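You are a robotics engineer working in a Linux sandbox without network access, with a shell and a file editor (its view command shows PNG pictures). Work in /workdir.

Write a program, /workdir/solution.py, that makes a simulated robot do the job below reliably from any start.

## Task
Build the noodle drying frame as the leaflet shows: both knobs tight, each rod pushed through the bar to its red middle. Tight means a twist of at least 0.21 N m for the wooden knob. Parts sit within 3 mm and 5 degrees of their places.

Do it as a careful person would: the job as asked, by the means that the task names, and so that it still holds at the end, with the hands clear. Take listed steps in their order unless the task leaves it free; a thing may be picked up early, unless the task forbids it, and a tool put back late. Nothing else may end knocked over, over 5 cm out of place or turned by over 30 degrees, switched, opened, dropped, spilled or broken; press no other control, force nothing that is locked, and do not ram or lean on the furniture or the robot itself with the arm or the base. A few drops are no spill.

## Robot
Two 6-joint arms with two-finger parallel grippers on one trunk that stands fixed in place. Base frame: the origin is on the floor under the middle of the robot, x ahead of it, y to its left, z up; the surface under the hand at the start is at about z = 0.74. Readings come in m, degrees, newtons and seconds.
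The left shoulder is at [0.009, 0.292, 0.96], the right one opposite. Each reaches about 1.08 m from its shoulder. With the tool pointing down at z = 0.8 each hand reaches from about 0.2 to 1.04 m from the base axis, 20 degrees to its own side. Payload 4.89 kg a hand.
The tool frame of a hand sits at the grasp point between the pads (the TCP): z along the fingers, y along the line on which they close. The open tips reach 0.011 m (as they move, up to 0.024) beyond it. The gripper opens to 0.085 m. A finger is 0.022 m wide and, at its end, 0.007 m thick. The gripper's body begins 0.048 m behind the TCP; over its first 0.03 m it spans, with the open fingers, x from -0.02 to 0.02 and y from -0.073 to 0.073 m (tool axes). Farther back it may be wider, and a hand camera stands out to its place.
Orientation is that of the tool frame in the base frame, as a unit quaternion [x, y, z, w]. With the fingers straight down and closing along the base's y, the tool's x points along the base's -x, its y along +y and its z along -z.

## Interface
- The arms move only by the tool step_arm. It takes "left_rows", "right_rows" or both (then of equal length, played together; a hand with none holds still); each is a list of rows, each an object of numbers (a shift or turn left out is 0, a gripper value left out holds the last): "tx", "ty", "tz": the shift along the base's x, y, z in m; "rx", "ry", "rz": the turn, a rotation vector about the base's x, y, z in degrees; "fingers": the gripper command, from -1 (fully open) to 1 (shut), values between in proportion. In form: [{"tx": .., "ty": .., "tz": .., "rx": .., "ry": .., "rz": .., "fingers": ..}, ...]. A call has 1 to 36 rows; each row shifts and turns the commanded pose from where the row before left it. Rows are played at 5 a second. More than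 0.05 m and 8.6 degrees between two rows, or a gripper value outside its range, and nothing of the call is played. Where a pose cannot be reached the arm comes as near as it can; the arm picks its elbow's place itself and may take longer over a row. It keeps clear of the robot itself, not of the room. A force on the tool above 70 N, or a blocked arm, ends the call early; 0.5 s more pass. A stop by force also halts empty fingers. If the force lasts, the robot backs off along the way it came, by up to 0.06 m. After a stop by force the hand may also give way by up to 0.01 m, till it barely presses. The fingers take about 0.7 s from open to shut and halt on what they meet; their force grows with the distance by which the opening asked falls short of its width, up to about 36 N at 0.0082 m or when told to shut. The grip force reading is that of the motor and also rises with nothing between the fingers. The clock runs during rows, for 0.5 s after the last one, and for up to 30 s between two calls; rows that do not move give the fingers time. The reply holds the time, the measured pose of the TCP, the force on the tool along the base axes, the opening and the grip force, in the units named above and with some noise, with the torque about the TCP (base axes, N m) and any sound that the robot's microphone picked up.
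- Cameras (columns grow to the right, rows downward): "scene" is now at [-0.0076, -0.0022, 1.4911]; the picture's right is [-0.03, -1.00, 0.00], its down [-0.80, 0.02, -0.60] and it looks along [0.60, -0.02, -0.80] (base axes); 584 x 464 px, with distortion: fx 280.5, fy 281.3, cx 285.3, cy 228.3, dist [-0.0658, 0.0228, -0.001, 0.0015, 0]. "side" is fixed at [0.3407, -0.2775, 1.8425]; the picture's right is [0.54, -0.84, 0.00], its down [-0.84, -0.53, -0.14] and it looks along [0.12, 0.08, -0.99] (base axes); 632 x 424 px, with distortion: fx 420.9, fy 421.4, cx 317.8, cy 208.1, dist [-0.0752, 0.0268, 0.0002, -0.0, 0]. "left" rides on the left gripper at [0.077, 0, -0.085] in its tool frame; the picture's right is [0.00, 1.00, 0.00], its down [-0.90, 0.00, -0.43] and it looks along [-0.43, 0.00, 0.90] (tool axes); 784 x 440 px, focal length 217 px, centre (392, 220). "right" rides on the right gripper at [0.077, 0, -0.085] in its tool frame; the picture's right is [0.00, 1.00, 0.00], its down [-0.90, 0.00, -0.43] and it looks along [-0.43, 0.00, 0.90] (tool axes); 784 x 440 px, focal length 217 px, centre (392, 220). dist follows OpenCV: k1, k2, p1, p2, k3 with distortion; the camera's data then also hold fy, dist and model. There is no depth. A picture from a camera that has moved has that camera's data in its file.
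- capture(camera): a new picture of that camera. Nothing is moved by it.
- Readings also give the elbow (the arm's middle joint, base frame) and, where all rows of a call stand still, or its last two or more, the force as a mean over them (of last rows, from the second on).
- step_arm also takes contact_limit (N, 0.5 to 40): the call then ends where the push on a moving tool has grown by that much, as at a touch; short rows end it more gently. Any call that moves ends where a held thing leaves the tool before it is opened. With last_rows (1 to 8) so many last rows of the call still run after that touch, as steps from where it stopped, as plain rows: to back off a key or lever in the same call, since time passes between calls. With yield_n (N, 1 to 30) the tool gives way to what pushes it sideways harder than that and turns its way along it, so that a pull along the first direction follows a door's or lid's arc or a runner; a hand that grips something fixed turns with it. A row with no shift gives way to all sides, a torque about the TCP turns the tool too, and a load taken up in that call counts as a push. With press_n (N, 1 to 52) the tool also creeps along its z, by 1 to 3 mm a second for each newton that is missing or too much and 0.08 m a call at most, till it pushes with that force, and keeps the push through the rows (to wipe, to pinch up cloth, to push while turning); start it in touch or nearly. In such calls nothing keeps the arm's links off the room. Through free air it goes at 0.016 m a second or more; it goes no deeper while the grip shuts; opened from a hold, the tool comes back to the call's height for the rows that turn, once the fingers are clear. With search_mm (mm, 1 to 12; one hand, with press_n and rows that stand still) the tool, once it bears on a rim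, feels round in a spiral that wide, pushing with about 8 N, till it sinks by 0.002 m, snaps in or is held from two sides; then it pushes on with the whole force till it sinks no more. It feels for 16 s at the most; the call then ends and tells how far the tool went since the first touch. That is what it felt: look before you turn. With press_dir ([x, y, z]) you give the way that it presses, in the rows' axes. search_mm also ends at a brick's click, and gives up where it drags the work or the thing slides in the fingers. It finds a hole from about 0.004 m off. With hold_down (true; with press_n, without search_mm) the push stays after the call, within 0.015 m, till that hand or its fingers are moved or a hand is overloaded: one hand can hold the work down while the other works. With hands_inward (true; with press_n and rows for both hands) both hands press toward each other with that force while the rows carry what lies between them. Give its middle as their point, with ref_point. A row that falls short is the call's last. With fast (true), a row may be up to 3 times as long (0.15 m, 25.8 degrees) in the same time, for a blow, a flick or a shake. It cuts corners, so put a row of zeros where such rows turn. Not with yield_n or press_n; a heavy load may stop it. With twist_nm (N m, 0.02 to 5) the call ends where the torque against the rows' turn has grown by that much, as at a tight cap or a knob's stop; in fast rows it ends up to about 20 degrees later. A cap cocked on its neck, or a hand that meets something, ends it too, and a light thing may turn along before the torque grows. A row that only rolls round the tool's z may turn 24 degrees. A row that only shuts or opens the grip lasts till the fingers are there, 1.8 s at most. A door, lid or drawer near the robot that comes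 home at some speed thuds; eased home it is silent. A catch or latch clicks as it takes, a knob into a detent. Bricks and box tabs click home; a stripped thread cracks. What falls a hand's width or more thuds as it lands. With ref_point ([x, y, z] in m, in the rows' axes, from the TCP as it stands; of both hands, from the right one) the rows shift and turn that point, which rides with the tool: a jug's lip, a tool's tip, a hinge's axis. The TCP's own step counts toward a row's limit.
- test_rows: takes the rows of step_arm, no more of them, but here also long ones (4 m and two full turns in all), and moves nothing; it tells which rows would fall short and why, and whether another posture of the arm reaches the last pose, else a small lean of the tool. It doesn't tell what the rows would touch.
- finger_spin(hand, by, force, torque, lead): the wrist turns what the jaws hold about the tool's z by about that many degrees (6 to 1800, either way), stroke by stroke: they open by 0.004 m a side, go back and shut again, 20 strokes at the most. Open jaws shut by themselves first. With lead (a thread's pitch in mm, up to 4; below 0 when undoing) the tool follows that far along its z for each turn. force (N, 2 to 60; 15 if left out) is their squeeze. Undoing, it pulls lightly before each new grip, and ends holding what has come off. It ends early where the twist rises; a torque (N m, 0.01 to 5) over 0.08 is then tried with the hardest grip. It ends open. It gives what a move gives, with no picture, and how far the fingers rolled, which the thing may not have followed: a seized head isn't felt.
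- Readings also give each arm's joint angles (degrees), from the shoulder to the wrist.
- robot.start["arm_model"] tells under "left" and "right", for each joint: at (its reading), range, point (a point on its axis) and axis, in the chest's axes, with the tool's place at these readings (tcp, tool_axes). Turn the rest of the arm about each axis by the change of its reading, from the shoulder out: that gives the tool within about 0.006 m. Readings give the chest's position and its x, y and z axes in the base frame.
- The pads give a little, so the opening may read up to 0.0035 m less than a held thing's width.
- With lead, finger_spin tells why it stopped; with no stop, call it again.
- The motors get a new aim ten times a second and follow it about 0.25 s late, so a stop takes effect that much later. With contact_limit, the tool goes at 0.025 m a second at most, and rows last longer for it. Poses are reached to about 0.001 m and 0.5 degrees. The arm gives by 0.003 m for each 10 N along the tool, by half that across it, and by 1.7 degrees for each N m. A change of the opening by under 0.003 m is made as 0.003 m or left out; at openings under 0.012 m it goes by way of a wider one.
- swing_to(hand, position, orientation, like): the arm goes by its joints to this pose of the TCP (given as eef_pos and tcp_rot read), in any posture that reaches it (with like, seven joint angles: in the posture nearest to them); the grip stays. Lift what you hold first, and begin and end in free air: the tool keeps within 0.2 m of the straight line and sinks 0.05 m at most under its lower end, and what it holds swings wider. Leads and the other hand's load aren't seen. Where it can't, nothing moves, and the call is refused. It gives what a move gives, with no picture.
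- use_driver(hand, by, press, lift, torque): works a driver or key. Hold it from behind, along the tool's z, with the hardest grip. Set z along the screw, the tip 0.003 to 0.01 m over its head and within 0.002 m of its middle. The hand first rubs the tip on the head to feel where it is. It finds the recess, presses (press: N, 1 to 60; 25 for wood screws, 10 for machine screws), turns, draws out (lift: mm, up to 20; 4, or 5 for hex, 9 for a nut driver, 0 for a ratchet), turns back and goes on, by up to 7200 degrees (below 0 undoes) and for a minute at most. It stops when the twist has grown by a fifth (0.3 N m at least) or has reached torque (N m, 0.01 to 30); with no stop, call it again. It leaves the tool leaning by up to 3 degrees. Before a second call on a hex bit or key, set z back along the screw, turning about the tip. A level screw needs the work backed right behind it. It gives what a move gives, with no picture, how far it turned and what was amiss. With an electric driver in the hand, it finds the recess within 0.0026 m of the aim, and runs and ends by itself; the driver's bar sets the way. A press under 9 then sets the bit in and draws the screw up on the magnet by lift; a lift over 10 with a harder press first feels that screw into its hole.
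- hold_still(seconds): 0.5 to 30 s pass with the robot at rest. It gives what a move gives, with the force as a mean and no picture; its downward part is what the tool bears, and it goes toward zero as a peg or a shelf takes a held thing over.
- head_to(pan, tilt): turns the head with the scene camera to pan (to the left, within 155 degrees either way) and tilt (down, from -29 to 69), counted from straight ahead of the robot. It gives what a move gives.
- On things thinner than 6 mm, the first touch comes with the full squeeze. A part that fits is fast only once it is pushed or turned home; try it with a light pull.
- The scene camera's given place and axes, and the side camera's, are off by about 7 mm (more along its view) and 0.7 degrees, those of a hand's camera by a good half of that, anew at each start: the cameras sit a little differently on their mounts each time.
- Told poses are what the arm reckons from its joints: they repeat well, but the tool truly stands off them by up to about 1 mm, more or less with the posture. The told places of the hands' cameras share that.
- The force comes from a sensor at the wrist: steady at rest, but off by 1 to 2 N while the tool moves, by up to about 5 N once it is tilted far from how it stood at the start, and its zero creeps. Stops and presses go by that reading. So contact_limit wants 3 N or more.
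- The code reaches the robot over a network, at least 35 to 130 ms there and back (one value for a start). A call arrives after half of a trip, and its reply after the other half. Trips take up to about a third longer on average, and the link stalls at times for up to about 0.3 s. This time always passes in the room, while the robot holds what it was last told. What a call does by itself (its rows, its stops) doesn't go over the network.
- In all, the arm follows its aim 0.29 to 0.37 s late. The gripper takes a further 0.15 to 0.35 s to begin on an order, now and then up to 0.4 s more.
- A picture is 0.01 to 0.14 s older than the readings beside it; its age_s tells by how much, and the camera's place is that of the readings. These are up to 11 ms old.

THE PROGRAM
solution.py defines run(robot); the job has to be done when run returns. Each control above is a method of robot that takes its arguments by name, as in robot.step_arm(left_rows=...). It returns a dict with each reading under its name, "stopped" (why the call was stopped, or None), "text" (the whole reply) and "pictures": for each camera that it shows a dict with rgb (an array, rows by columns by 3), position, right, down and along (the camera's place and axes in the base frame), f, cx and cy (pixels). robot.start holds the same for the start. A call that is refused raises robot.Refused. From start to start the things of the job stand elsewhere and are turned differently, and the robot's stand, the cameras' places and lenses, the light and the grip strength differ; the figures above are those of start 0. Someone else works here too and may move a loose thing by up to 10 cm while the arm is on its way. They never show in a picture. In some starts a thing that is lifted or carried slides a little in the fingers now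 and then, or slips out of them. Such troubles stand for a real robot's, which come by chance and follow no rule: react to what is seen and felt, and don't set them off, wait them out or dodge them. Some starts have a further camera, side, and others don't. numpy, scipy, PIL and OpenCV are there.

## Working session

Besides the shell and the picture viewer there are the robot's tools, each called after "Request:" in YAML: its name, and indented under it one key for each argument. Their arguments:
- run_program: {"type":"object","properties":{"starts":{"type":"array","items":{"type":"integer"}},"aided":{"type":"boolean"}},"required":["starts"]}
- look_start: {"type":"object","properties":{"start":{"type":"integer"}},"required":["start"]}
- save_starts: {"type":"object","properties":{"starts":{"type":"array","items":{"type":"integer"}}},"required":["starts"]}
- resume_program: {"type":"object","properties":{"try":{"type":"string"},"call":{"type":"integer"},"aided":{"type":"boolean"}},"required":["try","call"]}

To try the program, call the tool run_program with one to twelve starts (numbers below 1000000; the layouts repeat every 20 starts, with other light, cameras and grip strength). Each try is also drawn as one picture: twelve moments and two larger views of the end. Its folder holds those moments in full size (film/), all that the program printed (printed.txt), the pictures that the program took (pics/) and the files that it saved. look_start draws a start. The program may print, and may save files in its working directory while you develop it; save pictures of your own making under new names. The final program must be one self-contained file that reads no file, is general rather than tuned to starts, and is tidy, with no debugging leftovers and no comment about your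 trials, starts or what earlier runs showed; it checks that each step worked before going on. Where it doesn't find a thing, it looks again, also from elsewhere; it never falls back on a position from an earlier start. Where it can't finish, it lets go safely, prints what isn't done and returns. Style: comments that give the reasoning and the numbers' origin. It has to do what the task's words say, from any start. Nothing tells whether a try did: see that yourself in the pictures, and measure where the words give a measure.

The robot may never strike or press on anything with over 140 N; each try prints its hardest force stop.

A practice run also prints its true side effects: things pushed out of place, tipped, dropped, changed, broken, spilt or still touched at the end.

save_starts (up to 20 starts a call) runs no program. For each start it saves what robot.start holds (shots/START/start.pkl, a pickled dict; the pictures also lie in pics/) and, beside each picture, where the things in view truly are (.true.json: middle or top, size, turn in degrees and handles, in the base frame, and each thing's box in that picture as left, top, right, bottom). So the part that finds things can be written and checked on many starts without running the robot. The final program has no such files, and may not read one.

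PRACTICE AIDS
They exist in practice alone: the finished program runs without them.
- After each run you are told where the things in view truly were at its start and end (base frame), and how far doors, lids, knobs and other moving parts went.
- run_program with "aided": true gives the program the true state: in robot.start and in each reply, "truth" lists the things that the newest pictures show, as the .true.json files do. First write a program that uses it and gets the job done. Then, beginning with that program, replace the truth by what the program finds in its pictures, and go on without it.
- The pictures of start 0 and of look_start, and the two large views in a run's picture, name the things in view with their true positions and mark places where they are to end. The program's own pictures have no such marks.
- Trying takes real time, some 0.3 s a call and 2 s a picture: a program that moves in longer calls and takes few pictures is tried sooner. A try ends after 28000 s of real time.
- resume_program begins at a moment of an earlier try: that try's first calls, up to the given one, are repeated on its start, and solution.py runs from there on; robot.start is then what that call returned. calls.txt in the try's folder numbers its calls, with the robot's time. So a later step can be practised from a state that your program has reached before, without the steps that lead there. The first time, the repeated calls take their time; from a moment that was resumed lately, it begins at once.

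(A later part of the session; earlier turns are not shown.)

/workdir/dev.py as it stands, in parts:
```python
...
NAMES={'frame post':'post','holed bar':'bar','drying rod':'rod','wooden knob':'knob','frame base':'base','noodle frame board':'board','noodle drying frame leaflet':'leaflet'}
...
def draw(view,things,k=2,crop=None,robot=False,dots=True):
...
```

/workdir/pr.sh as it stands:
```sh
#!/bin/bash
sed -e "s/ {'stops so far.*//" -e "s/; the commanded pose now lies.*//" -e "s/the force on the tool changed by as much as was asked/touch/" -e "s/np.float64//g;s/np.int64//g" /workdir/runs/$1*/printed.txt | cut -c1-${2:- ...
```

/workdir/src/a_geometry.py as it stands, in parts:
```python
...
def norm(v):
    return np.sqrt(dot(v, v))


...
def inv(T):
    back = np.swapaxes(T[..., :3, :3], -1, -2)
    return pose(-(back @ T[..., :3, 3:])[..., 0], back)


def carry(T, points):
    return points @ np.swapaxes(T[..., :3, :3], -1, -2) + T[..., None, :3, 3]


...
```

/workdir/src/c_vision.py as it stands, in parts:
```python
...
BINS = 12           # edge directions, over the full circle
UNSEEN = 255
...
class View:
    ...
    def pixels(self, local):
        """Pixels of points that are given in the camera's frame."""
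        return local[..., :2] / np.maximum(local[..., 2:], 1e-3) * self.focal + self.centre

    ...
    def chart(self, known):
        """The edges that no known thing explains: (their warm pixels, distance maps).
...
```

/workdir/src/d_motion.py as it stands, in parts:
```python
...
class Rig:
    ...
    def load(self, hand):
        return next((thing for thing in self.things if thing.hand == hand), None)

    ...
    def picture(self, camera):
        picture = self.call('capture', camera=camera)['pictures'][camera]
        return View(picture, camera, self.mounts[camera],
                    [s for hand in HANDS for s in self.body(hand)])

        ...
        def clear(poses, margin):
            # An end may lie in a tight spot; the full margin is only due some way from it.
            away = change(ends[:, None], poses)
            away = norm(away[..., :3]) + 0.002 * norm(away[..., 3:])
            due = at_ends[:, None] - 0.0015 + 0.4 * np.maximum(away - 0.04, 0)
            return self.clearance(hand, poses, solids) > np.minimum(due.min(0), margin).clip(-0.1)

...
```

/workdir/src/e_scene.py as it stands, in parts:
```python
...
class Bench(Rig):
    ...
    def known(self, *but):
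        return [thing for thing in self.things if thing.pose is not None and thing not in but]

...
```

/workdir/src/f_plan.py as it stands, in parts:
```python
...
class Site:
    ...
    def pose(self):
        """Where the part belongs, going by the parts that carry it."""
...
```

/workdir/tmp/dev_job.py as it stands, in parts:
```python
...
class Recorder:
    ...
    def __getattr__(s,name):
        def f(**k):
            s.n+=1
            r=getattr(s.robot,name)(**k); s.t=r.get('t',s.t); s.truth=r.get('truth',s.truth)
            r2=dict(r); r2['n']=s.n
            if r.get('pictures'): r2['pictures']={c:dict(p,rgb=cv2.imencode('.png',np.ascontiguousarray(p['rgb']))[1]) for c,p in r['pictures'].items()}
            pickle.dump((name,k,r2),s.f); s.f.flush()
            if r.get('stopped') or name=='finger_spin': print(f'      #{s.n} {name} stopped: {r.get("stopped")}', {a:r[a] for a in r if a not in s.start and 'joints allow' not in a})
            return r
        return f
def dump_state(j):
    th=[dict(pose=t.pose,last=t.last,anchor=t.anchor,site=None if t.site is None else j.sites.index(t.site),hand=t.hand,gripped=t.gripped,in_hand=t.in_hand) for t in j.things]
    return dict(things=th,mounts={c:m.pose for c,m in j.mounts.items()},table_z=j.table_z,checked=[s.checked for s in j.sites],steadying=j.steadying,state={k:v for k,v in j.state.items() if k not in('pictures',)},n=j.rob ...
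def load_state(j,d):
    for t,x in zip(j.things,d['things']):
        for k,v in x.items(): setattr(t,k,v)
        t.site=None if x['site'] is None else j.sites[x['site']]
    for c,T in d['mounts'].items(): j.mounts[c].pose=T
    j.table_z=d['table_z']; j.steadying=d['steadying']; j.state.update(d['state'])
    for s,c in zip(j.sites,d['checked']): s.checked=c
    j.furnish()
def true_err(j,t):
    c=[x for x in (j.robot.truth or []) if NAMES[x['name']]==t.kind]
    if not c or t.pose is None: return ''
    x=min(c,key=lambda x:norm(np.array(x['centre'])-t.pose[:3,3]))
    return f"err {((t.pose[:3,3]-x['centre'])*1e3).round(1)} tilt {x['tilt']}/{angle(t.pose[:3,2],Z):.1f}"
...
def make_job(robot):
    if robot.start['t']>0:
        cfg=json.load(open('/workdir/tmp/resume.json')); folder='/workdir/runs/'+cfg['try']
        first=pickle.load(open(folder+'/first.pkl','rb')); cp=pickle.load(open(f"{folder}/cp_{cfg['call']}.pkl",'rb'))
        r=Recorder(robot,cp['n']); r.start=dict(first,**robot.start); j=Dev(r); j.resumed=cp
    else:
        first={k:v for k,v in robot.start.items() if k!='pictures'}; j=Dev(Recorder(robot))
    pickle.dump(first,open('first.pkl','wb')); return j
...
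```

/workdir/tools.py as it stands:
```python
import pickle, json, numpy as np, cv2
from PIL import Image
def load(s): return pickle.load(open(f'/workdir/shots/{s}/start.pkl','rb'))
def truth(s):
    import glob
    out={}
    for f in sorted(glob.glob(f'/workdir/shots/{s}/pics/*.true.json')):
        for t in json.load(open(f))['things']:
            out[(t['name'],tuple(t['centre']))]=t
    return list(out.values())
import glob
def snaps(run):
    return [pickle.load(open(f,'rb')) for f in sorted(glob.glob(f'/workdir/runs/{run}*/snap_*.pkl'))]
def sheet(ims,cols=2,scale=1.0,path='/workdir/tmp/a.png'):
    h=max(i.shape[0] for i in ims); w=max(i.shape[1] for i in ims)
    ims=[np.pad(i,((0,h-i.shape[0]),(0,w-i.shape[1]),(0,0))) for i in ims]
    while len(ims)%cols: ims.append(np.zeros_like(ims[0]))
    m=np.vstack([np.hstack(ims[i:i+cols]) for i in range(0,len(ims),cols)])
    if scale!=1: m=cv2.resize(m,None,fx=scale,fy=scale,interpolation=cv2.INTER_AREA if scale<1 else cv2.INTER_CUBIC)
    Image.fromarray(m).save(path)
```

```bash
cd /workdir && cat >> dev.py <<'E'
def readlog(run):
    f=open(glob.glob(f'/workdir/runs/{run}*/log.pkl')[0],'rb'); out=[]
    while True:
        try: out.append(pickle.load(f))
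        except EOFError: return out
def unpack(p):
    return p if p['rgb'].ndim==3 else dict(p,rgb=cv2.imdecode(p['rgb'],1))
def moves(run,thr=0.003,kinds=None):
    L=readlog(run); last={}
    for name,k,r in L:
        by={}
        for x in r.get('truth',[]): by.setdefault(NAMES[x['name']],[]).append(x)
        for kind,xs in by.items():
            if kinds and kind not in kinds: continue
            for x in xs:
                old=last.get(kind,[])
                if not any(norm(np.array(o['centre'])-x['centre'])<thr and abs(o['tilt']-x['tilt'])<3 for o in old):
                    print(r.get('n',0),name,r.get('t'),kind,x['centre'],x['yaw'],x['tilt']); last.setdefault(kind,[]).append(x)
E
python3 - <<'E'
exec(open('/workdir/dev.py').read())
moves('009_start3',kinds=('base','board','leaflet'))
L=readlog('009_start3')
for name,k,r in L[218:242]:
    print(r['n'],name,r.get('t'),{a:(len(v) if isinstance(v,list) else v) for a,v in k.items()},r.get('left_eef_pos'),r.get('left_contact_force'),r.get('right_eef_pos'),[(x['centre'],x['yaw']) for x in r['truth'] if NAMES[x['name']] in('base','knob','board')])
E
```

```text
0 start 0.0 base [0.455, 0.05, 0.767] -90.0 0
0 start 0.0 board [0.5, 0.05, 0.755] -90.0 0
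0 start 0.0 leaflet [0.866, -0.192, 0.873] -82.0 0
220 step_arm 566.5 base [0.465, 0.074, 0.767] -90.0 0
276 step_arm 638.5 base [0.46, 0.078, 0.767] -92.0 0
291 step_arm 668.5 base [0.42, 0.004, 0.767] -94.0 0
291 step_arm 668.5 board [0.48, 0.009, 0.755] -88.0 0
293 step_arm 676.7 base [0.417, 0.004, 0.777] -94.0 10
301 step_arm 697.5 base [0.404, 0.011, 0.767] -87.0 0
305 step_arm 708.2 board [0.481, -0.001, 0.755] -88.0 0
305 step_arm 708.2 base [0.447, -0.038, 0.767] -102.0 0
311 step_arm 722.8 board [0.481, -0.033, 0.755] -89.0 0
311 step_arm 722.8 base [0.449, -0.07, 0.767] -103.0 0
323 step_arm 751.5 base [0.385, -0.069, 0.805] -88.0 42
326 step_arm 759.6 base [0.403, -0.068, 0.778] -89.0 10
328 step_arm 766.0 base [0.404, -0.068, 0.773] -90.0 2
336 step_arm 787.4 base [0.378, -0.033, 0.767] -100.0 0
338 step_arm 792.8 base [0.378, -0.034, 0.767] -100.0 3
340 step_arm 798.6 base [0.373, -0.031, 0.776] -98.0 12
343 step_arm 808.8 base [0.374, -0.028, 0.767] -96.0 0
357 step_arm 842.7 base [0.331, -0.03, 0.773] -102.0 31
360 step_arm 850.9 base [0.38, 0.062, 0.767] -122.0 0
218 capture None {'camera': 'left'} None None None [([0.455, -0.09, 1.013], 23.0), ([0.455, 0.19, 1.019], 32.0), ([0.455, 0.05, 0.767], -90.0), ([0.5, 0.05, 0.755], -90.0)]
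219 capture None {'camera': 'right'} None None None [([0.455, -0.09, 1.013], 23.0), ([0.455, 0.19, 1.019], 32.0), ([0.455, 0.05, 0.767], -90.0), ([0.5, 0.05, 0.755], -90.0)]
220 step_arm 566.5 {'left_rows': 24} [0.4949, 0.3904, 0.817] [-0.4, 0.8, 1.0] [0.3654, 0.1648, 1.0446] [([0.465, -0.066, 1.013], 23.0), ([0.495, 0.391, 0.798], 114.0), ([0.465, 0.074, 0.767], -90.0), ([0.5, 0.05, 0.755], -90.0)]
221 capture None {'camera': 'left'} None None None [([0.465, -0.066, 1.013], 23.0), ([0.495, 0.391, 0.798], 114.0), ([0.465, 0.074, 0.767], -90.0), ([0.5, 0.05, 0.755], -90.0)]
222 step_arm 568.9 {'left_rows': 7, 'contact_limit': 5} [0.4987, 0.3789, 0.804] [-0.4, 0.5, 1.3] [0.3654, 0.1648, 1.0446] [([0.465, -0.066, 1.013], 23.0), ([0.5, 0.376, 0.785], 115.0), ([0.465, 0.074, 0.767], -90.0), ([0.5, 0.05, 0.755], -90.0)]
223 step_arm 570.7 {'left_rows': 7, 'contact_limit': 3} [0.4973, 0.3786, 0.79] [-0.1, 0.3, 2.3] [0.3654, 0.1648, 1.0446] [([0.465, -0.066, 1.013], 23.0), ([0.499, 0.375, 0.771], 115.0), ([0.465, 0.074, 0.767], -90.0), ([0.5, 0.05, 0.755], -90.0)]
224 step_arm 572.0 {'left_rows': 1} [0.4972, 0.3786, 0.79] [-0.4, 0.3, 1.6] [0.3653, 0.1648, 1.0446] [([0.465, -0.066, 1.013], 23.0), ([0.499, 0.372, 0.769], 114.0), ([0.465, 0.074, 0.767], -90.0), ([0.5, 0.05, 0.755], -90.0)]
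225 step_arm 574.2 {'left_rows': 7} [0.4962, 0.385, 0.8396] [-1.2, 1.0, 1.2] [0.3653, 0.1648, 1.0446] [([0.465, -0.066, 1.013], 23.0), ([0.499, 0.372, 0.769], 114.0), ([0.465, 0.074, 0.767], -90.0), ([0.5, 0.05, 0.755], -90.0)]
226 capture None {'camera': 'left'} None None None [([0.465, -0.066, 1.013], 23.0), ([0.499, 0.372, 0.769], 114.0), ([0.465, 0.074, 0.767], -90.0), ([0.5, 0.05, 0.755], -90.0)]
227 step_arm 578.8 {'left_rows': 18} [0.5001, 0.5203, 1.1001] [-0.3, 0.7, 0.9] [0.3653, 0.1648, 1.0446] [([0.465, -0.066, 1.013], 23.0), ([0.499, 0.372, 0.769], 114.0), ([0.465, 0.074, 0.767], -90.0), ([0.5, 0.05, 0.755], -90.0)]
228 step_arm 583.8 {'right_rows': 21} [0.5003, 0.5202, 1.1] [-0.3, 0.8, 1.0] [0.4997, -0.4193, 1.1002] [([0.465, -0.066, 1.013], 23.0), ([0.499, 0.372, 0.769], 114.0)]
229 step_arm 585.3 {'left_rows': 1} [0.5002, 0.5202, 1.1] [-0.4, 0.8, 0.7] [0.4999, -0.4192, 1.1001] [([0.465, -0.066, 1.013], 23.0), ([0.499, 0.372, 0.769], 114.0)]
230 step_arm 588.7 {'left_rows': 13} [0.4997, 0.3687, 0.8119] [0.0, 0.3, 0.2] [0.4998, -0.4193, 1.1001] [([0.465, -0.066, 1.013], 23.0), ([0.499, 0.372, 0.769], 114.0), ([0.465, 0.074, 0.767], -90.0), ([0.5, 0.05, 0.755], -90.0)]
231 capture None {'camera': 'left'} None None None [([0.465, -0.066, 1.013], 23.0), ([0.499, 0.372, 0.769], 114.0), ([0.465, 0.074, 0.767], -90.0), ([0.5, 0.05, 0.755], -90.0)]
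232 step_arm 592.8 {'left_rows': 16} [0.5023, 0.3707, 0.812] [-0.6, 0.4, 1.3] [0.4999, -0.4193, 1.1001] [([0.465, -0.066, 1.013], 23.0), ([0.499, 0.372, 0.769], 114.0), ([0.465, 0.074, 0.767], -90.0), ([0.5, 0.05, 0.755], -90.0)]
233 capture None {'camera': 'left'} None None None [([0.465, -0.066, 1.013], 23.0), ([0.499, 0.372, 0.769], 114.0), ([0.465, 0.074, 0.767], -90.0), ([0.5, 0.05, 0.755], -90.0)]
234 step_arm 595.5 {'left_rows': 7} [0.4993, 0.3727, 0.8456] [-0.8, 0.6, 1.7] [0.4998, -0.4193, 1.1001] [([0.465, -0.066, 1.013], 23.0), ([0.499, 0.372, 0.769], 114.0), ([0.465, 0.074, 0.767], -90.0), ([0.5, 0.05, 0.755], -90.0)]
235 capture None {'camera': 'left'} None None None [([0.465, -0.066, 1.013], 23.0), ([0.499, 0.372, 0.769], 114.0), ([0.465, 0.074, 0.767], -90.0), ([0.5, 0.05, 0.755], -90.0)]
236 step_arm 597.3 {'left_rows': 1} [0.4993, 0.3726, 0.8455] [-0.8, 0.8, 1.5] [0.4999, -0.4193, 1.1001] [([0.465, -0.066, 1.013], 23.0), ([0.499, 0.372, 0.769], 114.0), ([0.465, 0.074, 0.767], -90.0), ([0.5, 0.05, 0.755], -90.0)]
237 step_arm 599.0 {'left_rows': 5} [0.4991, 0.3727, 0.8229] [-0.8, 0.8, 1.3] [0.4998, -0.4193, 1.1001] [([0.465, -0.066, 1.013], 23.0), ([0.499, 0.372, 0.769], 114.0), ([0.465, 0.074, 0.767], -90.0), ([0.5, 0.05, 0.755], -90.0)]
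238 step_arm 601.8 {'left_rows': 10, 'contact_limit': 5} [0.4988, 0.3727, 0.7892] [-0.3, 1.0, 1.8] [0.4998, -0.4193, 1.1001] [([0.465, -0.066, 1.013], 23.0), ([0.499, 0.372, 0.769], 114.0), ([0.465, 0.074, 0.767], -90.0), ([0.5, 0.05, 0.755], -90.0)]
239 step_arm 603.3 {'left_rows': 1} [0.4988, 0.3727, 0.7893] [0.0, 0.9, 2.3] [0.4999, -0.4193, 1.1001] [([0.465, -0.066, 1.013], 23.0), ([0.5, 0.372, 0.77], 114.0), ([0.465, 0.074, 0.767], -90.0), ([0.5, 0.05, 0.755], -90.0)]
240 step_arm 605.3 {'left_rows': 6} [0.4985, 0.3727, 0.844] [-0.3, 0.3, 1.0] [0.4998, -0.4192, 1.1001] [([0.465, -0.066, 1.013], 23.0), ([0.5, 0.372, 0.824], 114.0), ([0.465, 0.074, 0.767], -90.0), ([0.5, 0.05, 0.755], -90.0)]
241 capture None {'camera': 'left'} None None None [([0.465, -0.066, 1.013], 23.0), ([0.5, 0.372, 0.824], 114.0), ([0.465, 0.074, 0.767], -90.0), ([0.5, 0.05, 0.755], -90.0)]
```

```bash
cd /workdir && ./pr.sh 009_start1 200 | head -230
```

```text
table 0.7401154086983798
   base 0.94 2285 
   board 0.89 1142 
   leaflet 1.00 95 
   bar 0.93 1780 err [1.1 0.2 0.3] tilt 0/90.2
   post 0.87 979 err [1.1 0.4 1.2] tilt 90/89.9
   post 0.87 839 err [1.4 0.5 1.4] tilt 90/90.0
   rod 0.84 712 err [-0.   0.4  0.1] tilt 90/90.0
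   rod 0.83 673 err [-0.1  0.3  0. ] tilt 90/89.9
   rod 0.86 603 err [-0.3  0.4 -0.1] tilt 90/89.9
   rod 0.85 612 err [-0.1  0.4 -0. ] tilt 90/90.0
   rod 0.94 620 err [-0.3  0.3 -0.6] tilt 90/89.9
   rod 0.85 617 err [-0.3  0.3 -0.2] tilt 90/89.8
   knob 0.94 571 err [0.6 0.6 0.9] tilt 0/0.1
   knob 0.88 492 err [1.1 0.4 1.4] tilt 0/0.5
#22 t=53 cpu=20 === post at -140 mm
  #22 pick post left w32+24 hold [-17.   0.  14.] pick z[-0.64  0.03 -0.77] place z[ 0.77 -0.   -0.64] at [ 0.505 -0.09   0.884]
    #24 look l post m0.96 n114 err [1.6 0.7 0.9] tilt 90/90.2  moved [ 0.6  0.4 -0.4  0.   0.3  0. ]
    #30 look l post(held) m0.88 n83 err [1.1 0.8 0.2] tilt 90/90.8 misfit -64.1 470.1 90.9 moved [-0.4 -0.1  0.1 -0.1  0.7  0.4]
    #33 look lr post(held) m0.92 n176 err [0.8 0.5 0.3] tilt 1/1.0 misfit 49.1 3.1 1.1 moved [ 0.7  0.8 -0.7  0.2  1.  -0.1]
    #36 look lr post(held) m0.91 n176 err [0.7 0.1 0.2] tilt 0/0.4 misfit 25.0 0.9 0.3 moved [-0.  -0.2 -0.1  0.1  0.1 -0. ]
    #39 look lr post(held) m0.92 n176 err [0.7 0.1 0. ] tilt 0/0.2 misfit 24.9 0.8 0.3 moved [-0.1  0.1 -0.1 -0.1  0.   0. ]
      #42 step_arm stopped: stopped in row 9 (left hand): touch
    #42 look lr post(held) m0.99 n147 err [ 0.4 -0.   0.8] tilt 0/0.2 misfit 0.8 0.5 0.5 moved [ 0.1 -0.1  0.8 -0.   0.1  0. ]
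    #46 look lr post m0.97 n203 err [ 0.9 -0.2  0.6] tilt 0/0.1 misfit 0.6 0.8 0.7 moved [ 0.5 -0.1 -0.1  0.2  0.2 -0.2]
#49 t=117 cpu=23 === post at +140 mm
  #49 pick post left w32+24 hold [-17.   0.  14.] pick z[-0.64  0.01 -0.77] place z[ 0.77  0.   -0.64] at [0.506 0.19  0.885]
    #51 look l post m0.96 n116 err [2.3 0.6 1.6] tilt 90/90.7  moved [ 1.   0.1  0.2 -0.   0.7 -0. ]
    #57 look l post(held) m0.92 n87 err [1.1 0.5 0.1] tilt 90/91.2 misfit -64.2 296.4 91.3 moved [-0.7 -0.  -1.7 -0.   0.2  0.2]
    #60 look lr post(held) m0.93 n170 err [ 1.2 -0.6  0.8] tilt 1/1.2 misfit 49.1 3.1 1.0 moved [ 1.  -0.4 -0.9  0.1 -0.8  0. ]
    #63 look lr post(held) m0.93 n180 err [ 1.1 -0.6  0.9] tilt 0/0.1 misfit 25.2 1.3 0.3 moved [-0.2  0.1 -0.1 -0.1 -0.1 -0. ]
    #66 look lr post(held) m0.90 n181 err [ 1.3 -0.1  1. ] tilt 0/0.4 misfit 25.3 0.6 0.3 moved [-0.  -0.   0.9 -0.1  0.   0. ]
      #69 step_arm stopped: stopped in row 9 (left hand): touch
    #69 look lr post(held) m0.95 n154 err [ 1.1 -0.1  1.7] tilt 0/0.4 misfit 1.1 0.9 0.2 moved [0.1 0.1 0.3 0.1 0.1 0. ]
    #73 look lr post m0.96 n219 err [0.7 0.1 1. ] tilt 0/0.3 misfit 0.4 0.4 0.4 moved [ 0.5  0.1 -0.7 -0.   0.3 -0.4]
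#76 t=168 cpu=29 === bar
  #76 pick bar right w30+24 hold [ 0. 16.  0.] pick z[ 0.03  0.   -1.  ] place z[ 0.  0. -1.] at [0.505 0.05  0.984]
    #78 look r bar m1.00 n146 err [ 0.4 -0.9  1.2] tilt 0/90.1  moved [-0.7 -1.1  0.9 -0.1  0.4 -0. ]
    #84 look r bar(held) m1.00 n70 err [-0.3 -0.8  0.3] tilt 0/90.3 misfit -161.3 145.0 0.9 moved [-0.5  0.1 -0.3  0.2  0.1 -0.1]
      #88 step_arm stopped: stopped in row 14 (left hand): the arm was blocked (forearm on something outside); the commanded pose is now the measured one {'the left forearm leant on something, up to 5
bar: the left arm did not get there: stopped in row 14 (left hand): the arm was blocked (forearm on something outside); the commanded pose is now the measured one
#89 t=201 cpu=30 === bar
      #90 step_arm stopped: stopped in row 14 (left hand): the arm was blocked; the commanded pose is now the measured one {'the left forearm leant on something, up to 58 N': '', 'stops so far': 2, 's
bar: the left arm did not get there: stopped in row 14 (left hand): the arm was blocked; the commanded pose is now the measured one
    #91 look r bar(held) m1.00 n70 err [ 0.3 -0.8  0.7] tilt 1/90.1 misfit -178.8 165.4 0.1 moved [-0.   0.1 -0.   0.1 -0.  -0.1]
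      #94 step_arm stopped: stopped in row 6 (right hand): touch
    #96 look r bar m1.00 n146 err [-0.2 -1.   1.1] tilt 0/90.1  moved [ 0.  -0.7  0.1 -0.   0.  -0.1]
#99 t=225 cpu=31 === bar
  #99 pick bar left w30+24 hold [ 0. 16. -0.] pick z[ 0.  0. -1.] place z[ 0.  0. -1.] at [0.505 0.05  0.984]
    #100 look l bar m1.00 n150 err [0.6 1.4 1.7] tilt 0/90.1  moved [ 0.8  2.4  0.6  0.1  0.4 -0. ]
    #106 look l bar(held) m0.97 n74 err [0.8 0.9 1.6] tilt 0/90.0 misfit -160.3 167.5 0.7 moved [ 0.5 -0.9 -0.6 -0.1  0.2 -0.1]
    #110 look lr bar(held) m0.94 n200 err [ 0.1 -0.5  0.5] tilt 1/90.5 misfit 65.0 2.1 0.6 moved [-0.1 -1.2 -0.5  0.2 -0.1  0. ]
    #113 look lr bar(held) m0.90 n230 err [-0.  -0.8  0.6] tilt 0/90.0 misfit 41.0 0.9 0.2 moved [-0.2  0.3 -0.1  0.  -0.   0. ]
      #116 step_arm stopped: stopped in row 13 (left hand): touch
    #116 look lr bar(held) m0.95 n385 err [ 0.4 -0.4  0.5] tilt 0/90.2 misfit -0.3 0.5 0.2 moved [-0.   0.3  0.   0.  -0.2  0.1]
    #120 look lr bar m0.92 n483 err [ 0.8 -0.4  0.5] tilt 0/90.2 misfit 0.2 1.1 0.3 moved [ 0.3  0.  -0.  -0.  -0.1 -0.1]
#123 t=267 cpu=34 === knob at -140 mm
    #128 seek knob True m0.91 n154 err [ 1.9 -0.2  0.9] tilt 0/0.4
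  #128 pick knob left w31+13 hold [ 0. -0. 21.] pick z[ 0.   -0.01 -1.  ] place z[ 0.  0. -1.] at [ 0.505 -0.09   1.013]
    #129 look l knob m0.99 n65 err [ 1.1 -0.1  0.5] tilt 0/2.1  moved [-0.8  0.2 -0.4 -0.5 -1.8 -0.8]
    #135 look l knob(held) m0.65 n49 err [1.1 1.7 2.3] tilt 0/4.7 misfit -187.9 171.6 4.8 moved [ 1.6  1.7  2.4 -3.7  1.6 -0.1]
    #138 look lr knob(held) m0.86 n102 err [ 0.  -0.7  0.4] tilt 5/4.2 misfit 36.5 3.7 4.1 moved [-2.2 -0.3 -2.7  0.8 -4.1 -0. ]
    #141 look lr knob(held) m0.78 n111 err [0.3 0.3 0.3] tilt 3/0.4 misfit 14.5 0.8 0.5 moved [ 0.3 -0.   0.3 -0.1  0.6  0. ]
      #144 step_arm stopped: stopped in row 5 (left hand): touch
    #144 look lr knob(held) m0.78 n108 err [0.7 0.2 1.1] tilt 0/0.5 misfit 6.2 0.3 0.7 moved [ 0.1  0.  -0.  -0.1  0.4 -0. ]
      #151 finger_spin stopped: None {'left_mean force': [-0.26, 0.04, 0.25], 'right_mean force': [-0.17, -0.91, -0.07], 'stops so far': 2, 'fingers rolled': 720.0, 'strokes': 6}
      #153 finger_spin stopped: None {'left_mean force': [-0.14, -0.22, 0.04], 'right_mean force': [-0.02, -1.16, -0.04], 'stops so far': 2, 'fingers rolled': 720.0, 'strokes': 6}
      #155 finger_spin stopped: the twist at the wrist rose to the torque asked for {'left_mean force': [0.09, 0.25, 0.38], 'right_mean force': [0.07, -1.11, -0.18], 'stops so far': 2, 'fingers rolled
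    #157 look l knob m0.94 n67 err [0.6 0.1 0.9] tilt 0/0.3 misfit 0.3 0.6 0.1 moved [ 0.   0.7 -0.   0.1 -0.1 -0. ]
#158 t=499 cpu=37 === knob at +140 mm
    #163 seek knob True m0.87 n154 err [1.7 0.1 0.7] tilt 0/0.2
  #163 pick knob left w31+24 hold [-1.  2. 21.] pick z[-0.02 -0.17 -0.99] place z[-0.15 -0.08 -0.99] at [0.505 0.19  1.014]
    #164 look l knob m0.94 n60 err [ 1.  -1.  -0.3] tilt 0/1.8  moved [-0.7 -1.1 -1.   0.4  1.6 -0. ]
    #170 look l knob(held) m0.85 n62 err [ 0.6 -0.6  0.6] tilt 0/2.0 misfit -189.9 88.8 2.1 moved [ 0.5  0.7  1.3 -1.6 -0.1  0. ]
    #173 look lr knob(held) m0.83 n103 err [1.2 0.2 0.5] tilt 2/0.9 misfit 39.3 1.1 0.7 moved [ 0.7  0.9  0.4  0.4 -0.9 -0. ]
    #176 look lr knob(held) m0.83 n102 err [ 1.2 -0.   0.6] tilt 1/0.4 misfit 14.0 0.6 0.4 moved [-0.1 -0.   0.1 -0.2  0.4  0. ]
      #179 step_arm stopped: stopped in row 5 (left hand): touch
    #179 look lr knob(held) m0.85 n99 err [0.4 0.1 1.4] tilt 0/0.6 misfit 5.9 0.5 0.7 moved [ 0.1  0.   0.2 -0.2  0.5  0. ]
      #186 finger_spin stopped: None {'left_mean force': [-0.06, -0.21, 0.23], 'right_mean force': [-0.04, -0.53, -0.15], 'stops so far': 2, 'fingers rolled': 720.0, 'strokes': 6}
      #188 finger_spin stopped: None {'left_mean force': [0.09, 0.27, 0.53], 'right_mean force': [-0.16, -0.69, -0.24], 'stops so far': 2, 'fingers rolled': 720.0, 'strokes': 6}
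      #190 finger_spin stopped: the twist at the wrist rose to the torque asked for {'left_mean force': [0.24, -0.16, 0.71], 'right_mean force': [-0.02, -0.88, -0.11], 'stops so far': 2, 'fingers roll
    #192 look l knob m0.94 n67 err [1.3 0.1 1.5] tilt 0/0.3 misfit 0.1 0.7 0.1 moved [ 0.8  0.3 -0.   0.  -0.1 -0. ]
#193 t=735 cpu=41 === rod at +100 mm
  #199 pick rod right w10+13 hold [-15.   0.  58.] pick z[ 0.5  -0.   -0.87] place z[ 0.5  -0.   -0.87] at [0.505 0.15  0.985]
    #200 look r rod m0.99 n104 err [-0.3  0.4  0.2] tilt 90/90.0  moved [-0.3 -0.   0.1  0.1 -0.   0.1]
    #206 look r rod(held) m0.55 n92 err [ 1.2  0.4 18.1] tilt 90/101.6 misfit -46.2 356.4 11.5 moved [  1.7  -0.3  17.7  -0.1 -11.6  -0.3]
    #208 look lr rod(held) m0.94 n169 err [-0.3  0.2  0.2] tilt 78/78.2 misfit 162.9 39.6 12.1 moved [ -5.4   0.3 -17.1  -0.   11.6   0.2]
    #211 look lr rod(held) m0.90 n169 err [-0.2 -0.3  0.2] tilt 91/90.6 misfit 132.7 1.3 0.4 moved [ 0.4  0.  -0.3  0.  -0.  -0. ]
    #214 look lr rod(held) m0.97 n168 err [ 0.6 -0.2  0.7] tilt 90/90.1 misfit 132.9 0.9 0.2 moved [ 0.3 -0.1  0.4 -0.  -0.1 -0. ]
      force [-2.3  -1.8   0.2   0.22 -0.23  0.15] [-0.1  0.9 -0.3]
      force [-2.   -2.4   0.1   0.28 -0.21  0.18] [-0.3  1.2  0. ]
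      force [-2.   -1.8   0.4   0.21 -0.15  0.13] [-0.2  0.8 -0.3]
      force [-2.2  -2.3   0.5   0.28 -0.21  0.2 ] [-0.4  0.9 -0.5]
      force [-1.8  -1.9  -0.1   0.23 -0.19  0.16] [-0.4  0.9 -0.3]
      force [-2.2  -1.7  -0.1   0.21 -0.24  0.15] [-0.5  0.8 -0.2]
    #227 look lr rod(held) m0.97 n97 err [ 0.5 -0.   0.5] tilt 90/90.2 misfit 0.1 0.4 0.1 moved [-0.3  0.1  0.  -0.   0.2  0.1]
    #231 look lr rod m0.93 n153 err [0.1 0.2 1.1] tilt 90/90.0 misfit 0.4 1.4 0.4 moved [-0.3  0.2 -0.5  0.   0.2 -0.1]
#233 t=803 cpu=46 === rod at +60 mm
  #233 pick rod right w10+13 hold [-15.   0. -58.] pick z[ 0.5  -0.   -0.87] place z[ 0.51 -0.   -0.86] at [0.505 0.11  0.985]
    #235 look r rod m1.00 n104 err [-0.1  0.4 -0.1] tilt 90/89.8  moved [-0.   0.  -0.1 -0.1 -0.1  0.1]
    #241 look r rod(held) m0.80 n90 err [ 0.   0.3 -1. ] tilt 90/90.8 misfit -43.7 352.3 0.9 moved [-0.5 -0.2 -1.7 -0.3  0.9 -0. ]
    #243 look lr rod(held) m0.94 n175 err [-0.   0.2  0.3] tilt 91/89.0 misfit 157.5 3.8 0.8 moved [ 0.6 -0.2  1.7  0.  -0.7  0.1]
    #246 look lr rod(held) m0.96 n176 err [ 0.2 -0.5  0.2] tilt 90/90.0 misfit 133.2 0.6 0.2 moved [-0.2  0.2 -0.3  0.   0.2  0. ]
      force [-1.8  -2.3   0.9   0.29 -0.12  0.19] [ 0.2  0.9 -0.1]
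      force [-2.3  -2.4   0.5   0.28 -0.17  0.19] [-0.1  1.1 -0.2]
      force [-1.5  -2.1   0.    0.22 -0.15  0.11] [ 0.   1.4 -0.2]
      force [-1.8  -2.5   0.4   0.28 -0.12  0.18] [-0.3  1.2  0. ]
      force [-2.1  -2.3   0.    0.25 -0.23  0.16] [-0.3  1.6  0.7]
      force [-2.6  -2.5   0.3   0.29 -0.27  0.19] [-0.4  1.4  0.3]
    #259 look lr rod(held) m0.99 n95 err [-0.  -0.2  0.6] tilt 89/90.4 misfit 0.5 1.6 0.7 moved [-0.3 -0.   0.   0.   0.6  0. ]
    #263 look lr rod m0.95 n155 err [-0.2  0.3  1.1] tilt 90/89.9 misfit 0.7 1.6 0.6 moved [-0.2  0.5 -0.5  0.  -0.5  0.1]
#265 t=854 cpu=50 === rod at +20 mm
  #265 pick rod right w10+13 hold [-15.   0. -58.] pick z[ 0.5  -0.   -0.87] place z[ 0.51 -0.   -0.86] at [0.505 0.07  0.984]
    #267 look r rod m0.98 n104 err [-1.   0.5  0.4] tilt 90/90.3  moved [-0.9  0.2  0.4 -0.   0.3  0.1]
    #273 look r rod(held) m0.79 n90 err [-0.7  0.7 -3.7] tilt 90/91.8 misfit -44.6 349.4 2.0 moved [ 0.2  0.3 -3.8 -0.1  1.5 -0.4]
    #275 look lr rod(held) m0.96 n181 err [-0.1 -0.3  0.9] tilt 92/88.5 misfit 157.5 5.9 1.4 moved [ 0.6 -0.   3.8  0.  -1.8 -0.1]
    #278 look lr rod(held) m0.99 n181 err [ 0.2 -0.2  0.3] tilt 90/89.5 misfit 133.1 1.4 0.2 moved [-0.2 -0.1 -0.2 -0.   0.   0.1]
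    #281 look lr rod(held) m0.96 n182 err [ 0.2 -0.3  0.2] tilt 90/89.6 misfit 133.1 0.5 0.2 moved [ 0.1 -0.1 -0.   0.   0.1 -0. ]
      force [-1.7  -2.1   0.4   0.26 -0.15  0.18] [-0.2  1.2 -0.4]
      force [-1.6  -2.3   0.3   0.28 -0.12  0.15] [-0.5  1.3  0. ]
      force [-2.1  -2.7   0.5   0.34 -0.16  0.23] [-0.4  1.4  0.1]
      force [-1.8  -2.2   0.6   0.27 -0.15  0.18] [-0.3  0.9 -0.2]
      force [-2.4  -2.7   0.5   0.28 -0.17  0.18] [ 0.1  1.1 -0.3]
      force [-2.5  -2.5  -0.3   0.28 -0.28  0.18] [-0.1  1.2 -0.4]
    #294 look lr rod(held) m0.98 n111 err [0.5 0.4 0.9] tilt 90/89.9 misfit -0.1 0.7 0.2 moved [ 0.1 -0.1  0.1 -0.   0.2  0. ]
    #298 look lr rod m0.98 n157 err [0.4 0.3 0.9] tilt 90/89.9 misfit -0.0 1.4 0.4 moved [-0.1 -0.1 -0.9  0.  -0.   0. ]
#300 t=906 cpu=53 === rod at -20 mm
  #300 pick rod right w10+13 hold [-16.   0. -56.] pick z[ 0.34 -0.   -0.94] place z[ 0.35 -0.   -0.94] at [0.505 0.03  0.984]
    #302 look r rod m1.00 n104 err [-0.4  0.4 -0.2] tilt 90/90.1  moved [-0.1 -0.  -0.1 -0.   0.3  0.1]
    #308 look r rod(held) m0.88 n93 err [-0.8 -0.1  0.3] tilt 90/90.0 misfit -44.2 341.6 0.3 moved [-0.2  0.7  0.2  0.4 -0.2  0.2]
    #310 look lr rod(held) m0.94 n184 err [-0.2 -0.4 -0.1] tilt 90/89.7 misfit 157.3 1.6 0.2 moved [ 0.6  0.   0.3 -0.  -0.1 -0. ]
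    #313 look lr rod(held) m0.94 n184 err [0.3 0.2 0.6] tilt 90/89.7 misfit 132.9 0.9 0.2 moved [-0.1 -0.1 -0.3  0.  -0.   0. ]
      force [-1.3  -2.6   0.4   0.33 -0.13  0.17] [0.2 1.5 0.2]
      force [-1.2  -1.7  -0.2   0.29 -0.08  0.2 ] [0.1 1.4 0.3]
      force [-1.4  -3.1   0.1   0.26 -0.19 -0.01] [ 0.3  1.2 -0.3]
      force [-1.4  -3.5  -0.2   0.32 -0.18  0.08] [ 0.8  1.2 -0.4]
      force [-0.9  -1.7  -0.5   0.3  -0.11  0.17] [0.  1.4 0.7]
      force [-1.4  -1.7  -0.8   0.22 -0.06  0.12] [ 0.4  1.1 -0.3]
    #326 look lr rod(held) m0.93 n130 err [0.2 0.3 0.8] tilt 90/89.6 misfit 0.2 0.8 0.3 moved [-0.1 -0.   0.3  0.   0.  -0. ]
    #330 look lr rod m0.98 n159 err [0.1 0.2 0.8] tilt 90/90.0 misfit 0.1 1.8 0.6 moved [-0.1 -0.1 -1.   0.   0.4  0.2]
#332 t=958 cpu=56 === rod at -60 mm
  #332 pick rod right w10+13 hold [-16.   0. -56.] pick z[ 0.34 -0.   -0.94] place z[ 0.35 -0.   -0.94] at [ 0.505 -0.01   0.984]
    #334 look r rod m1.00 n104 err [-0.8  0.5 -0.1] tilt 90/90.3  moved [-0.5  0.1  0.  -0.9  0.5  0.2]
    #340 look r rod(held) m0.91 n93 err [-0.9  0.5 -0.8] tilt 90/90.0 misfit -45.1 337.2 0.1 moved [ 0.2 -0.2 -0.7  0.2 -0.3 -0.1]
    #342 look lr rod(held) m0.96 n186 err [0.6 0.3 0.6] tilt 90/89.7 misfit 157.4 1.3 0.1 moved [ 0.8 -0.   0.9 -0.  -0.2 -0. ]
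    #345 look lr rod(held) m0.99 n185 err [0.1 0.4 0.1] tilt 90/89.8 misfit 133.0 0.6 0.1 moved [-0.2 -0.1  0.1 -0.   0.1  0. ]
      force [-0.7  -2.5   0.1   0.33 -0.06  0.15] [ 0.6  1.2 -0.3]
      force [-1.6  -2.2   0.1   0.29 -0.18  0.13] [ 0.6  1.2 -0.3]
      force [-1.   -2.2   1.    0.21 -0.06  0.03] [ 0.7  0.9 -0.4]
      force [-1.6  -3.   -0.1   0.29 -0.18  0.06] [ 0.3  1.6 -0.6]
      force [-1.5  -2.8   0.5   0.37 -0.15  0.17] [ 0.5  1.3 -0.4]
      force [-0.8  -1.9  -0.7   0.24  0.    0.14] [-0.3  2.1  0.6]
    #358 look lr rod(held) m0.99 n132 err [0.1 0.2 0.8] tilt 91/89.4 misfit 0.1 1.0 0.3 moved [-0.3 -0.1  0.4  0.  -0.2 -0. ]
    #362 look lr rod m0.98 n159 err [0.  0.2 0.7] tilt 90/89.9 misfit 0.1 1.6 0.5 moved [-0.  -0.  -1.1 -0.   0.5  0.3]
#364 t=1010 cpu=59 === rod at -100 mm
  #364 pick rod right w10+24 hold [-16.   0. -56.] pick z[ 0.34 -0.   -0.94] place z[ 0.35 -0.   -0.94] at [ 0.505 -0.05   0.984]
    #366 look r rod m1.00 n104 err [-1.1  0.4  0.2] tilt 90/90.4  moved [-0.8  0.1  0.8 -0.9  0.5  0.2]
    #372 look r rod(held) m0.52 n95 err [-2.3 -0.7 -9.6] tilt 90/95.8 misfit -44.1 342.1 5.9 moved [ -1.4   0.3 -10.   -0.    5.4   0.1]
    #374 look lr rod(held) m0.97 n187 err [-0.1  0.2  0.6] tilt 96/84.1 misfit 156.9 20.2 5.7 moved [ 1.8 -0.   9.8  0.  -5.9  0.3]
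    #377 look lr rod(held) m0.99 n182 err [ 0.7 -0.5  0. ] tilt 90/89.6 misfit 133.3 1.6 0.1 moved [-0.1 -0.2  0.2  0.  -0.2 -0.1]
    #380 look lr rod(held) m0.98 n181 err [ 0.1 -0.5  0.3] tilt 90/89.7 misfit 132.8 1.3 0.2 moved [-0.1  0.   0.1 -0.   0.1  0. ]
    #383 look lr rod(held) m0.98 n183 err [ 0.1 -0.5  0.2] tilt 90/89.7 misfit 132.8 0.6 0.2 moved [ 0.   0.1 -0.2 -0.  -0.  -0.1]
      force [-0.8  -1.9   0.5   0.25 -0.04  0.12] [ 0.5  0.7 -0.3]
      #387 step_arm stopped: stopped in row 5 (right hand): touch
      force [-0.9  -1.5   0.1   0.22 -0.09  0.11] [-0.3  0.8 -0.5]
      #390 step_arm stopped: stopped in row 3 (right hand): touch
      force [-1.1  -2.5   0.3   0.32 -0.11  0.15] [-0.3  0.6 -0.2]
      force [-1.4  -2.3   0.1   0.27 -0.14  0.1 ] [-0.9  1.5 -0.2]
      force [-1.8  -1.8   0.6   0.29 -0.11  0.21] [-0.5  0.7 -0.2]
      force [-1.   -2.3   0.3   0.22 -0.11  0.07] [-0.6  0.9 -0.2]
      force [-0.8  -1.7   0.2   0.24 -0.05  0.12] [-0.9  1.  -0.3]
    #400 look lr rod(held) m0.96 n139 err [-0.4 -0.2  0.7] tilt 90/90.1 misfit 2.4 1.3 0.5 moved [-0.5 -0.   0.1  0.   0.3  0.1]
    #403 look lr rod(held) m0.98 n129 err [-0.5  0.1  0.7] tilt 90/90.0 misfit -0.2 1.6 0.7 moved [ 0.   0.  -0.2  0.  -0.1  0. ]
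    #407 look lr rod m0.99 n157 err [-0.6  0.3  0.9] tilt 90/90.1 misfit -0.2 1.5 0.5 moved [-0.1  0.2 -0.8 -0.   0.1  0.3]
    #415 look lr post m0.97 n106 err [0.6 0.5 0. ] tilt 0/0.1 misfit -0.1 0.8 0.7 moved [-1.6  0.4 -0.1 -0.   0.1  0.5]
    #415 look lr post m0.94 n157 err [0.6 0.4 1.2] tilt 0/0.2 misfit 0.1 0.2 0.4 moved [-0.5  0.3  0.  -0.1 -0.   0. ]
    #415 look lr bar m0.88 n490 err [0.2 0.5 0.3] tilt 0/90.2 misfit -0.3 0.5 0.6 moved [-0.7  0.3 -0.6  0.  -0.3  0. ]
    #415 look lr knob m0.90 n149 err [0.3 0.6 1. ] tilt 0/0.4 misfit 0.5 0.5 0.3 moved [-1.1  0.7 -0.  -0.1 -0.3 -0. ]
    #415 look lr knob m0.92 n156 err [ 0.2 -0.   1.7] tilt 0/0.3 misfit -0.0 0.2 0.2 moved [-1.3  0.1  0.1 -0.  -0.3  0. ]
    #415 look lr rod m0.76 n132 err [1.3 1.  0.8] tilt 90/90.0 misfit -0.4 2.2 0.8 moved [ 0.2  0.9 -0.7  0.  -0.1 -0.1]
    #415 look lr rod m0.83 n174 err [1.1 0.9 0.7] tilt 90/90.0 misfit -0.1 2.2 0.7 moved [ 0.   0.7 -0.7  0.  -0.2 -0.2]
    #415 look lr rod m0.87 n154 err [0.7 0.8 0.3] tilt 90/89.8 misfit -0.6 2.0 0.5 moved [-0.1  0.6 -1.  -0.  -0.4  0. ]
    #415 look lr rod m0.86 n173 err [0.2 0.5 0.4] tilt 90/89.9 misfit 0.0 1.9 0.6 moved [-0.5  0.3 -0.8  0.  -0.3  0. ]
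    #415 look lr rod m0.85 n173 err [0.2 0.6 0.6] tilt 90/90.0 misfit 0.2 1.9 0.7 moved [-0.8  0.3 -0.4 -0.  -0.1  0.1]
    #415 look lr rod m0.81 n159 err [-0.4  0.9  0.8] tilt 90/90.1 misfit -0.1 1.7 0.8 moved [-0.8  0.6 -0.1 -0.   0.   0.1]
the frame is built
end 419 1100.8 67.316023565
```

```bash
cd /workdir && cat >> dev.py <<'E'
_w=open('/workdir/tmp/dev_job.py').read()
exec(_w[_w.index('def dump_state'):_w.index('def true_err')])
class Replay:
    """Serves the logged pictures from call n on."""
    Refused=RuntimeError
    def __init__(s,L,first): s.L={r.get('n',0):(name,k,r) for name,k,r in L}; s.start=first; s.n=0; s.truth=None
    def capture(s,camera):
        for n in range(s.n+1,s.n+4):
            name,k,r=s.L[n]
            if name=='capture' and k['camera']==camera: break
        else: raise KeyError
        s.n=n; s.truth=r.get('truth'); return dict(r,pictures={camera:unpack(r['pictures'][camera])})
_logs={}
def at_look(run,n,cls=None):
    folder=glob.glob(f'/workdir/runs/{run}*')[0]
    if run not in _logs: _logs.clear(); _logs[run]=readlog(run)
    r=Replay(_logs[run],pickle.load(open(folder+'/first.pkl','rb'))); j=(cls or Job)(r)
    d,hands,focus=pickle.load(open(f'{folder}/look_{n}.pkl','rb')); load_state(j,d); r.n=n
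    return j,hands,[j.things[k] for k in focus]
def looks(run): return sorted(int(f.split('_')[-1][:-4]) for f in glob.glob(f'/workdir/runs/{run}*/look_*.pkl'))
E
cat > tmp/q.py <<'E'
exec(open('/workdir/dev.py').read())
ims=[]
for run,n in (('009_start3',199),('009_start3',202),('009_start3',215),('009_start3',42)):
    j,hands,focus=at_look(run,n); V=[j.picture(h) for h in hands]; p=focus[0]
    c=p.pose[:3,3] if p.kind=='knob' else p.pose[:3,3]-0.09*Z
    for v in V: ims.append(draw(v,j.known(),5,crop=(c,380,380),robot=False))
    for v in V:
        maps=v.chart(j.known(p))[1]; m=maps[BINS:].min(0); im=np.clip(v.rgb,0,255).astype(np.uint8); im[m==0]=(255,0,0); im[maps[:BINS].min(0)==0]=(0,255,0); im[m==UNSEEN]//=2
        u=v.pixels(carry(inv(v.eye),c[None]))[0]; ims.append(cv2.resize(cv2.getRectSubPix(im,(76,76),tuple(map(float,np.rint(u)+.5))),None,fx=5,fy=5,interpolation=cv2.INTER_NEAREST))
sheet(ims,4)
E
python3 tmp/q.py; python3 - <<'E'
exec(open('/workdir/dev.py').read())
L=readlog('009_start1')
for name,k,r in L[86:92]:
    print(r['n'],name,r.get('t'),r.get('left_eef_pos'),r.get('left_joint angles'),r.get('left_elbow'),r.get('right_eef_pos'),r.get('right_joint angles'),r.get('right_elbow'))
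print(L[88][2]['text']); print(L[90][2]['text'])
E
```

```text
86 step_arm 191.7 [0.4994, 0.5197, 1.1] [-30.0, -8.1, 0.0, 103.8, 95.8, 90.1, -30.1] [0.0119, 0.384, 1.381] [0.5055, 0.0495, 1.0678] [34.6, 20.0, 0.0, 77.3, 97.0, 90.0, -55.2] [0.1759, -0.3319, 1.3591]
87 step_arm 193.3 [0.4994, 0.5197, 1.1] [-30.0, -8.1, 0.0, 103.8, 95.8, 90.1, -30.1] [0.0119, 0.384, 1.381] [0.5055, 0.0496, 1.0678] [34.6, 20.0, 0.0, 77.2, 97.0, 90.0, -55.2] [0.1759, -0.3319, 1.3591]
88 step_arm 197.6 [0.3892, 0.1684, 1.2055] [14.6, -35.3, 0.0, 124.0, 130.9, 83.7, -0.6] [-0.18, 0.475, 1.3071] [0.5047, 0.0499, 1.0679] [34.6, 20.0, 0.0, 77.2, 97.0, 90.0, -55.1] [0.1749, -0.332, 1.359]
89 step_arm 201.1 [0.5001, 0.52, 1.0999] [-30.1, -7.9, 0.0, 103.5, 95.4, 89.9, -30.0] [0.0129, 0.3851, 1.3809] [0.5047, 0.0499, 1.0679] [34.6, 20.0, 0.0, 77.2, 97.0, 90.0, -55.1] [0.1749, -0.332, 1.359]
90 step_arm 204.7 [0.3696, 0.164, 1.2096] [18.8, -37.0, 0.0, 124.4, 130.8, 87.9, -5.4] [-0.1838, 0.496, 1.3] [0.505, 0.0498, 1.0676] [34.7, 20.0, 0.0, 77.2, 97.0, 90.0, -55.1] [0.1749, -0.332, 1.359]
91 step_arm 208.8 [0.3695, 0.1639, 1.2096] [18.8, -36.9, 0.0, 124.4, 130.8, 87.9, -5.5] [-0.1838, 0.496, 1.3] [0.6705, 0.0503, 0.8232] [27.7, 47.3, 0.0, 70.4, 117.6, 90.4, -62.1] [0.3329, -0.268, 1.2479]
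t: 197.6
left_eef_pos: [0.3892, 0.1684, 1.2055]
left_tcp_rot: [0.143, 0.92, -0.094, 0.352]
left_contact_force: [-1.3, -0.4, -0.3]
left_wrist_torque: [0.04, -0.17, 0.08]
left_gripper_width: 0.0852
left_grip_force: 0.1
left_joint angles: [14.6, -35.3, 0.0, 124.0, 130.9, 83.7, -0.6]
left_elbow: [-0.18, 0.475, 1.3071]
right_eef_pos: [0.5047, 0.0499, 1.0679]
right_tcp_rot: [-0.706, 0.708, 0.0, -0.002]
right_contact_force: [-0.1, -0.8, -1.3]
right_wrist_torque: [0.11, -0.01, 0.02]
right_gripper_width: 0.03
right_grip_force: 33.5
right_joint angles: [34.6, 20.0, 0.0, 77.2, 97.0, 90.0, -55.1]
right_elbow: [0.1749, -0.332, 1.359]
left joints allow a turn about the tool's z of: [170.0, -170.0]
the left forearm leant on something, up to 50 N
chest position: [0.0001, -0.0001, 0.96]
chest axes: [[1.0, 0.0001, -0.0001], [-0.0001, 1.0, 0.0], [0.0001, 0.0, 1.0]]
head pan, tilt: [3.4, 54.1]
stops so far: 1
stopped in row 14 (left hand): the arm was blocked (forearm on something outside); the commanded pose is now the measured one
t: 204.7
left_eef_pos: [0.3696, 0.164, 1.2096]
left_tcp_rot: [0.201, 0.907, -0.059, 0.364]
left_contact_force: [-1.3, -0.1, -0.8]
left_wrist_torque: [0.01, -0.19, 0.06]
left_gripper_width: 0.0852
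left_grip_force: 0.0
left_joint angles: [18.8, -37.0, 0.0, 124.4, 130.8, 87.9, -5.4]
left_elbow: [-0.1838, 0.496, 1.3]
right_eef_pos: [0.505, 0.0498, 1.0676]
right_tcp_rot: [-0.706, 0.708, 0.001, -0.002]
right_contact_force: [-0.4, -1.3, -2.3]
right_wrist_torque: [0.19, -0.05, 0.03]
right_gripper_width: 0.03
right_grip_force: 33.7
right_joint angles: [34.7, 20.0, 0.0, 77.2, 97.0, 90.0, -55.1]
right_elbow: [0.1749, -0.332, 1.359]
left joints allow a turn about the tool's z of: [170.0, -180.0]
the left forearm leant on something, up to 58 N
chest position: [0.0005, -0.0004, 0.96]
chest axes: [[1.0, 0.0, -0.0005], [0.0, 1.0, 0.0003], [0.0005, -0.0003, 1.0]]
head pan, tilt: [3.4, 54.1]
stops so far: 2
stopped in row 14 (left hand): the arm was blocked; the commanded pose is now the measured one
```

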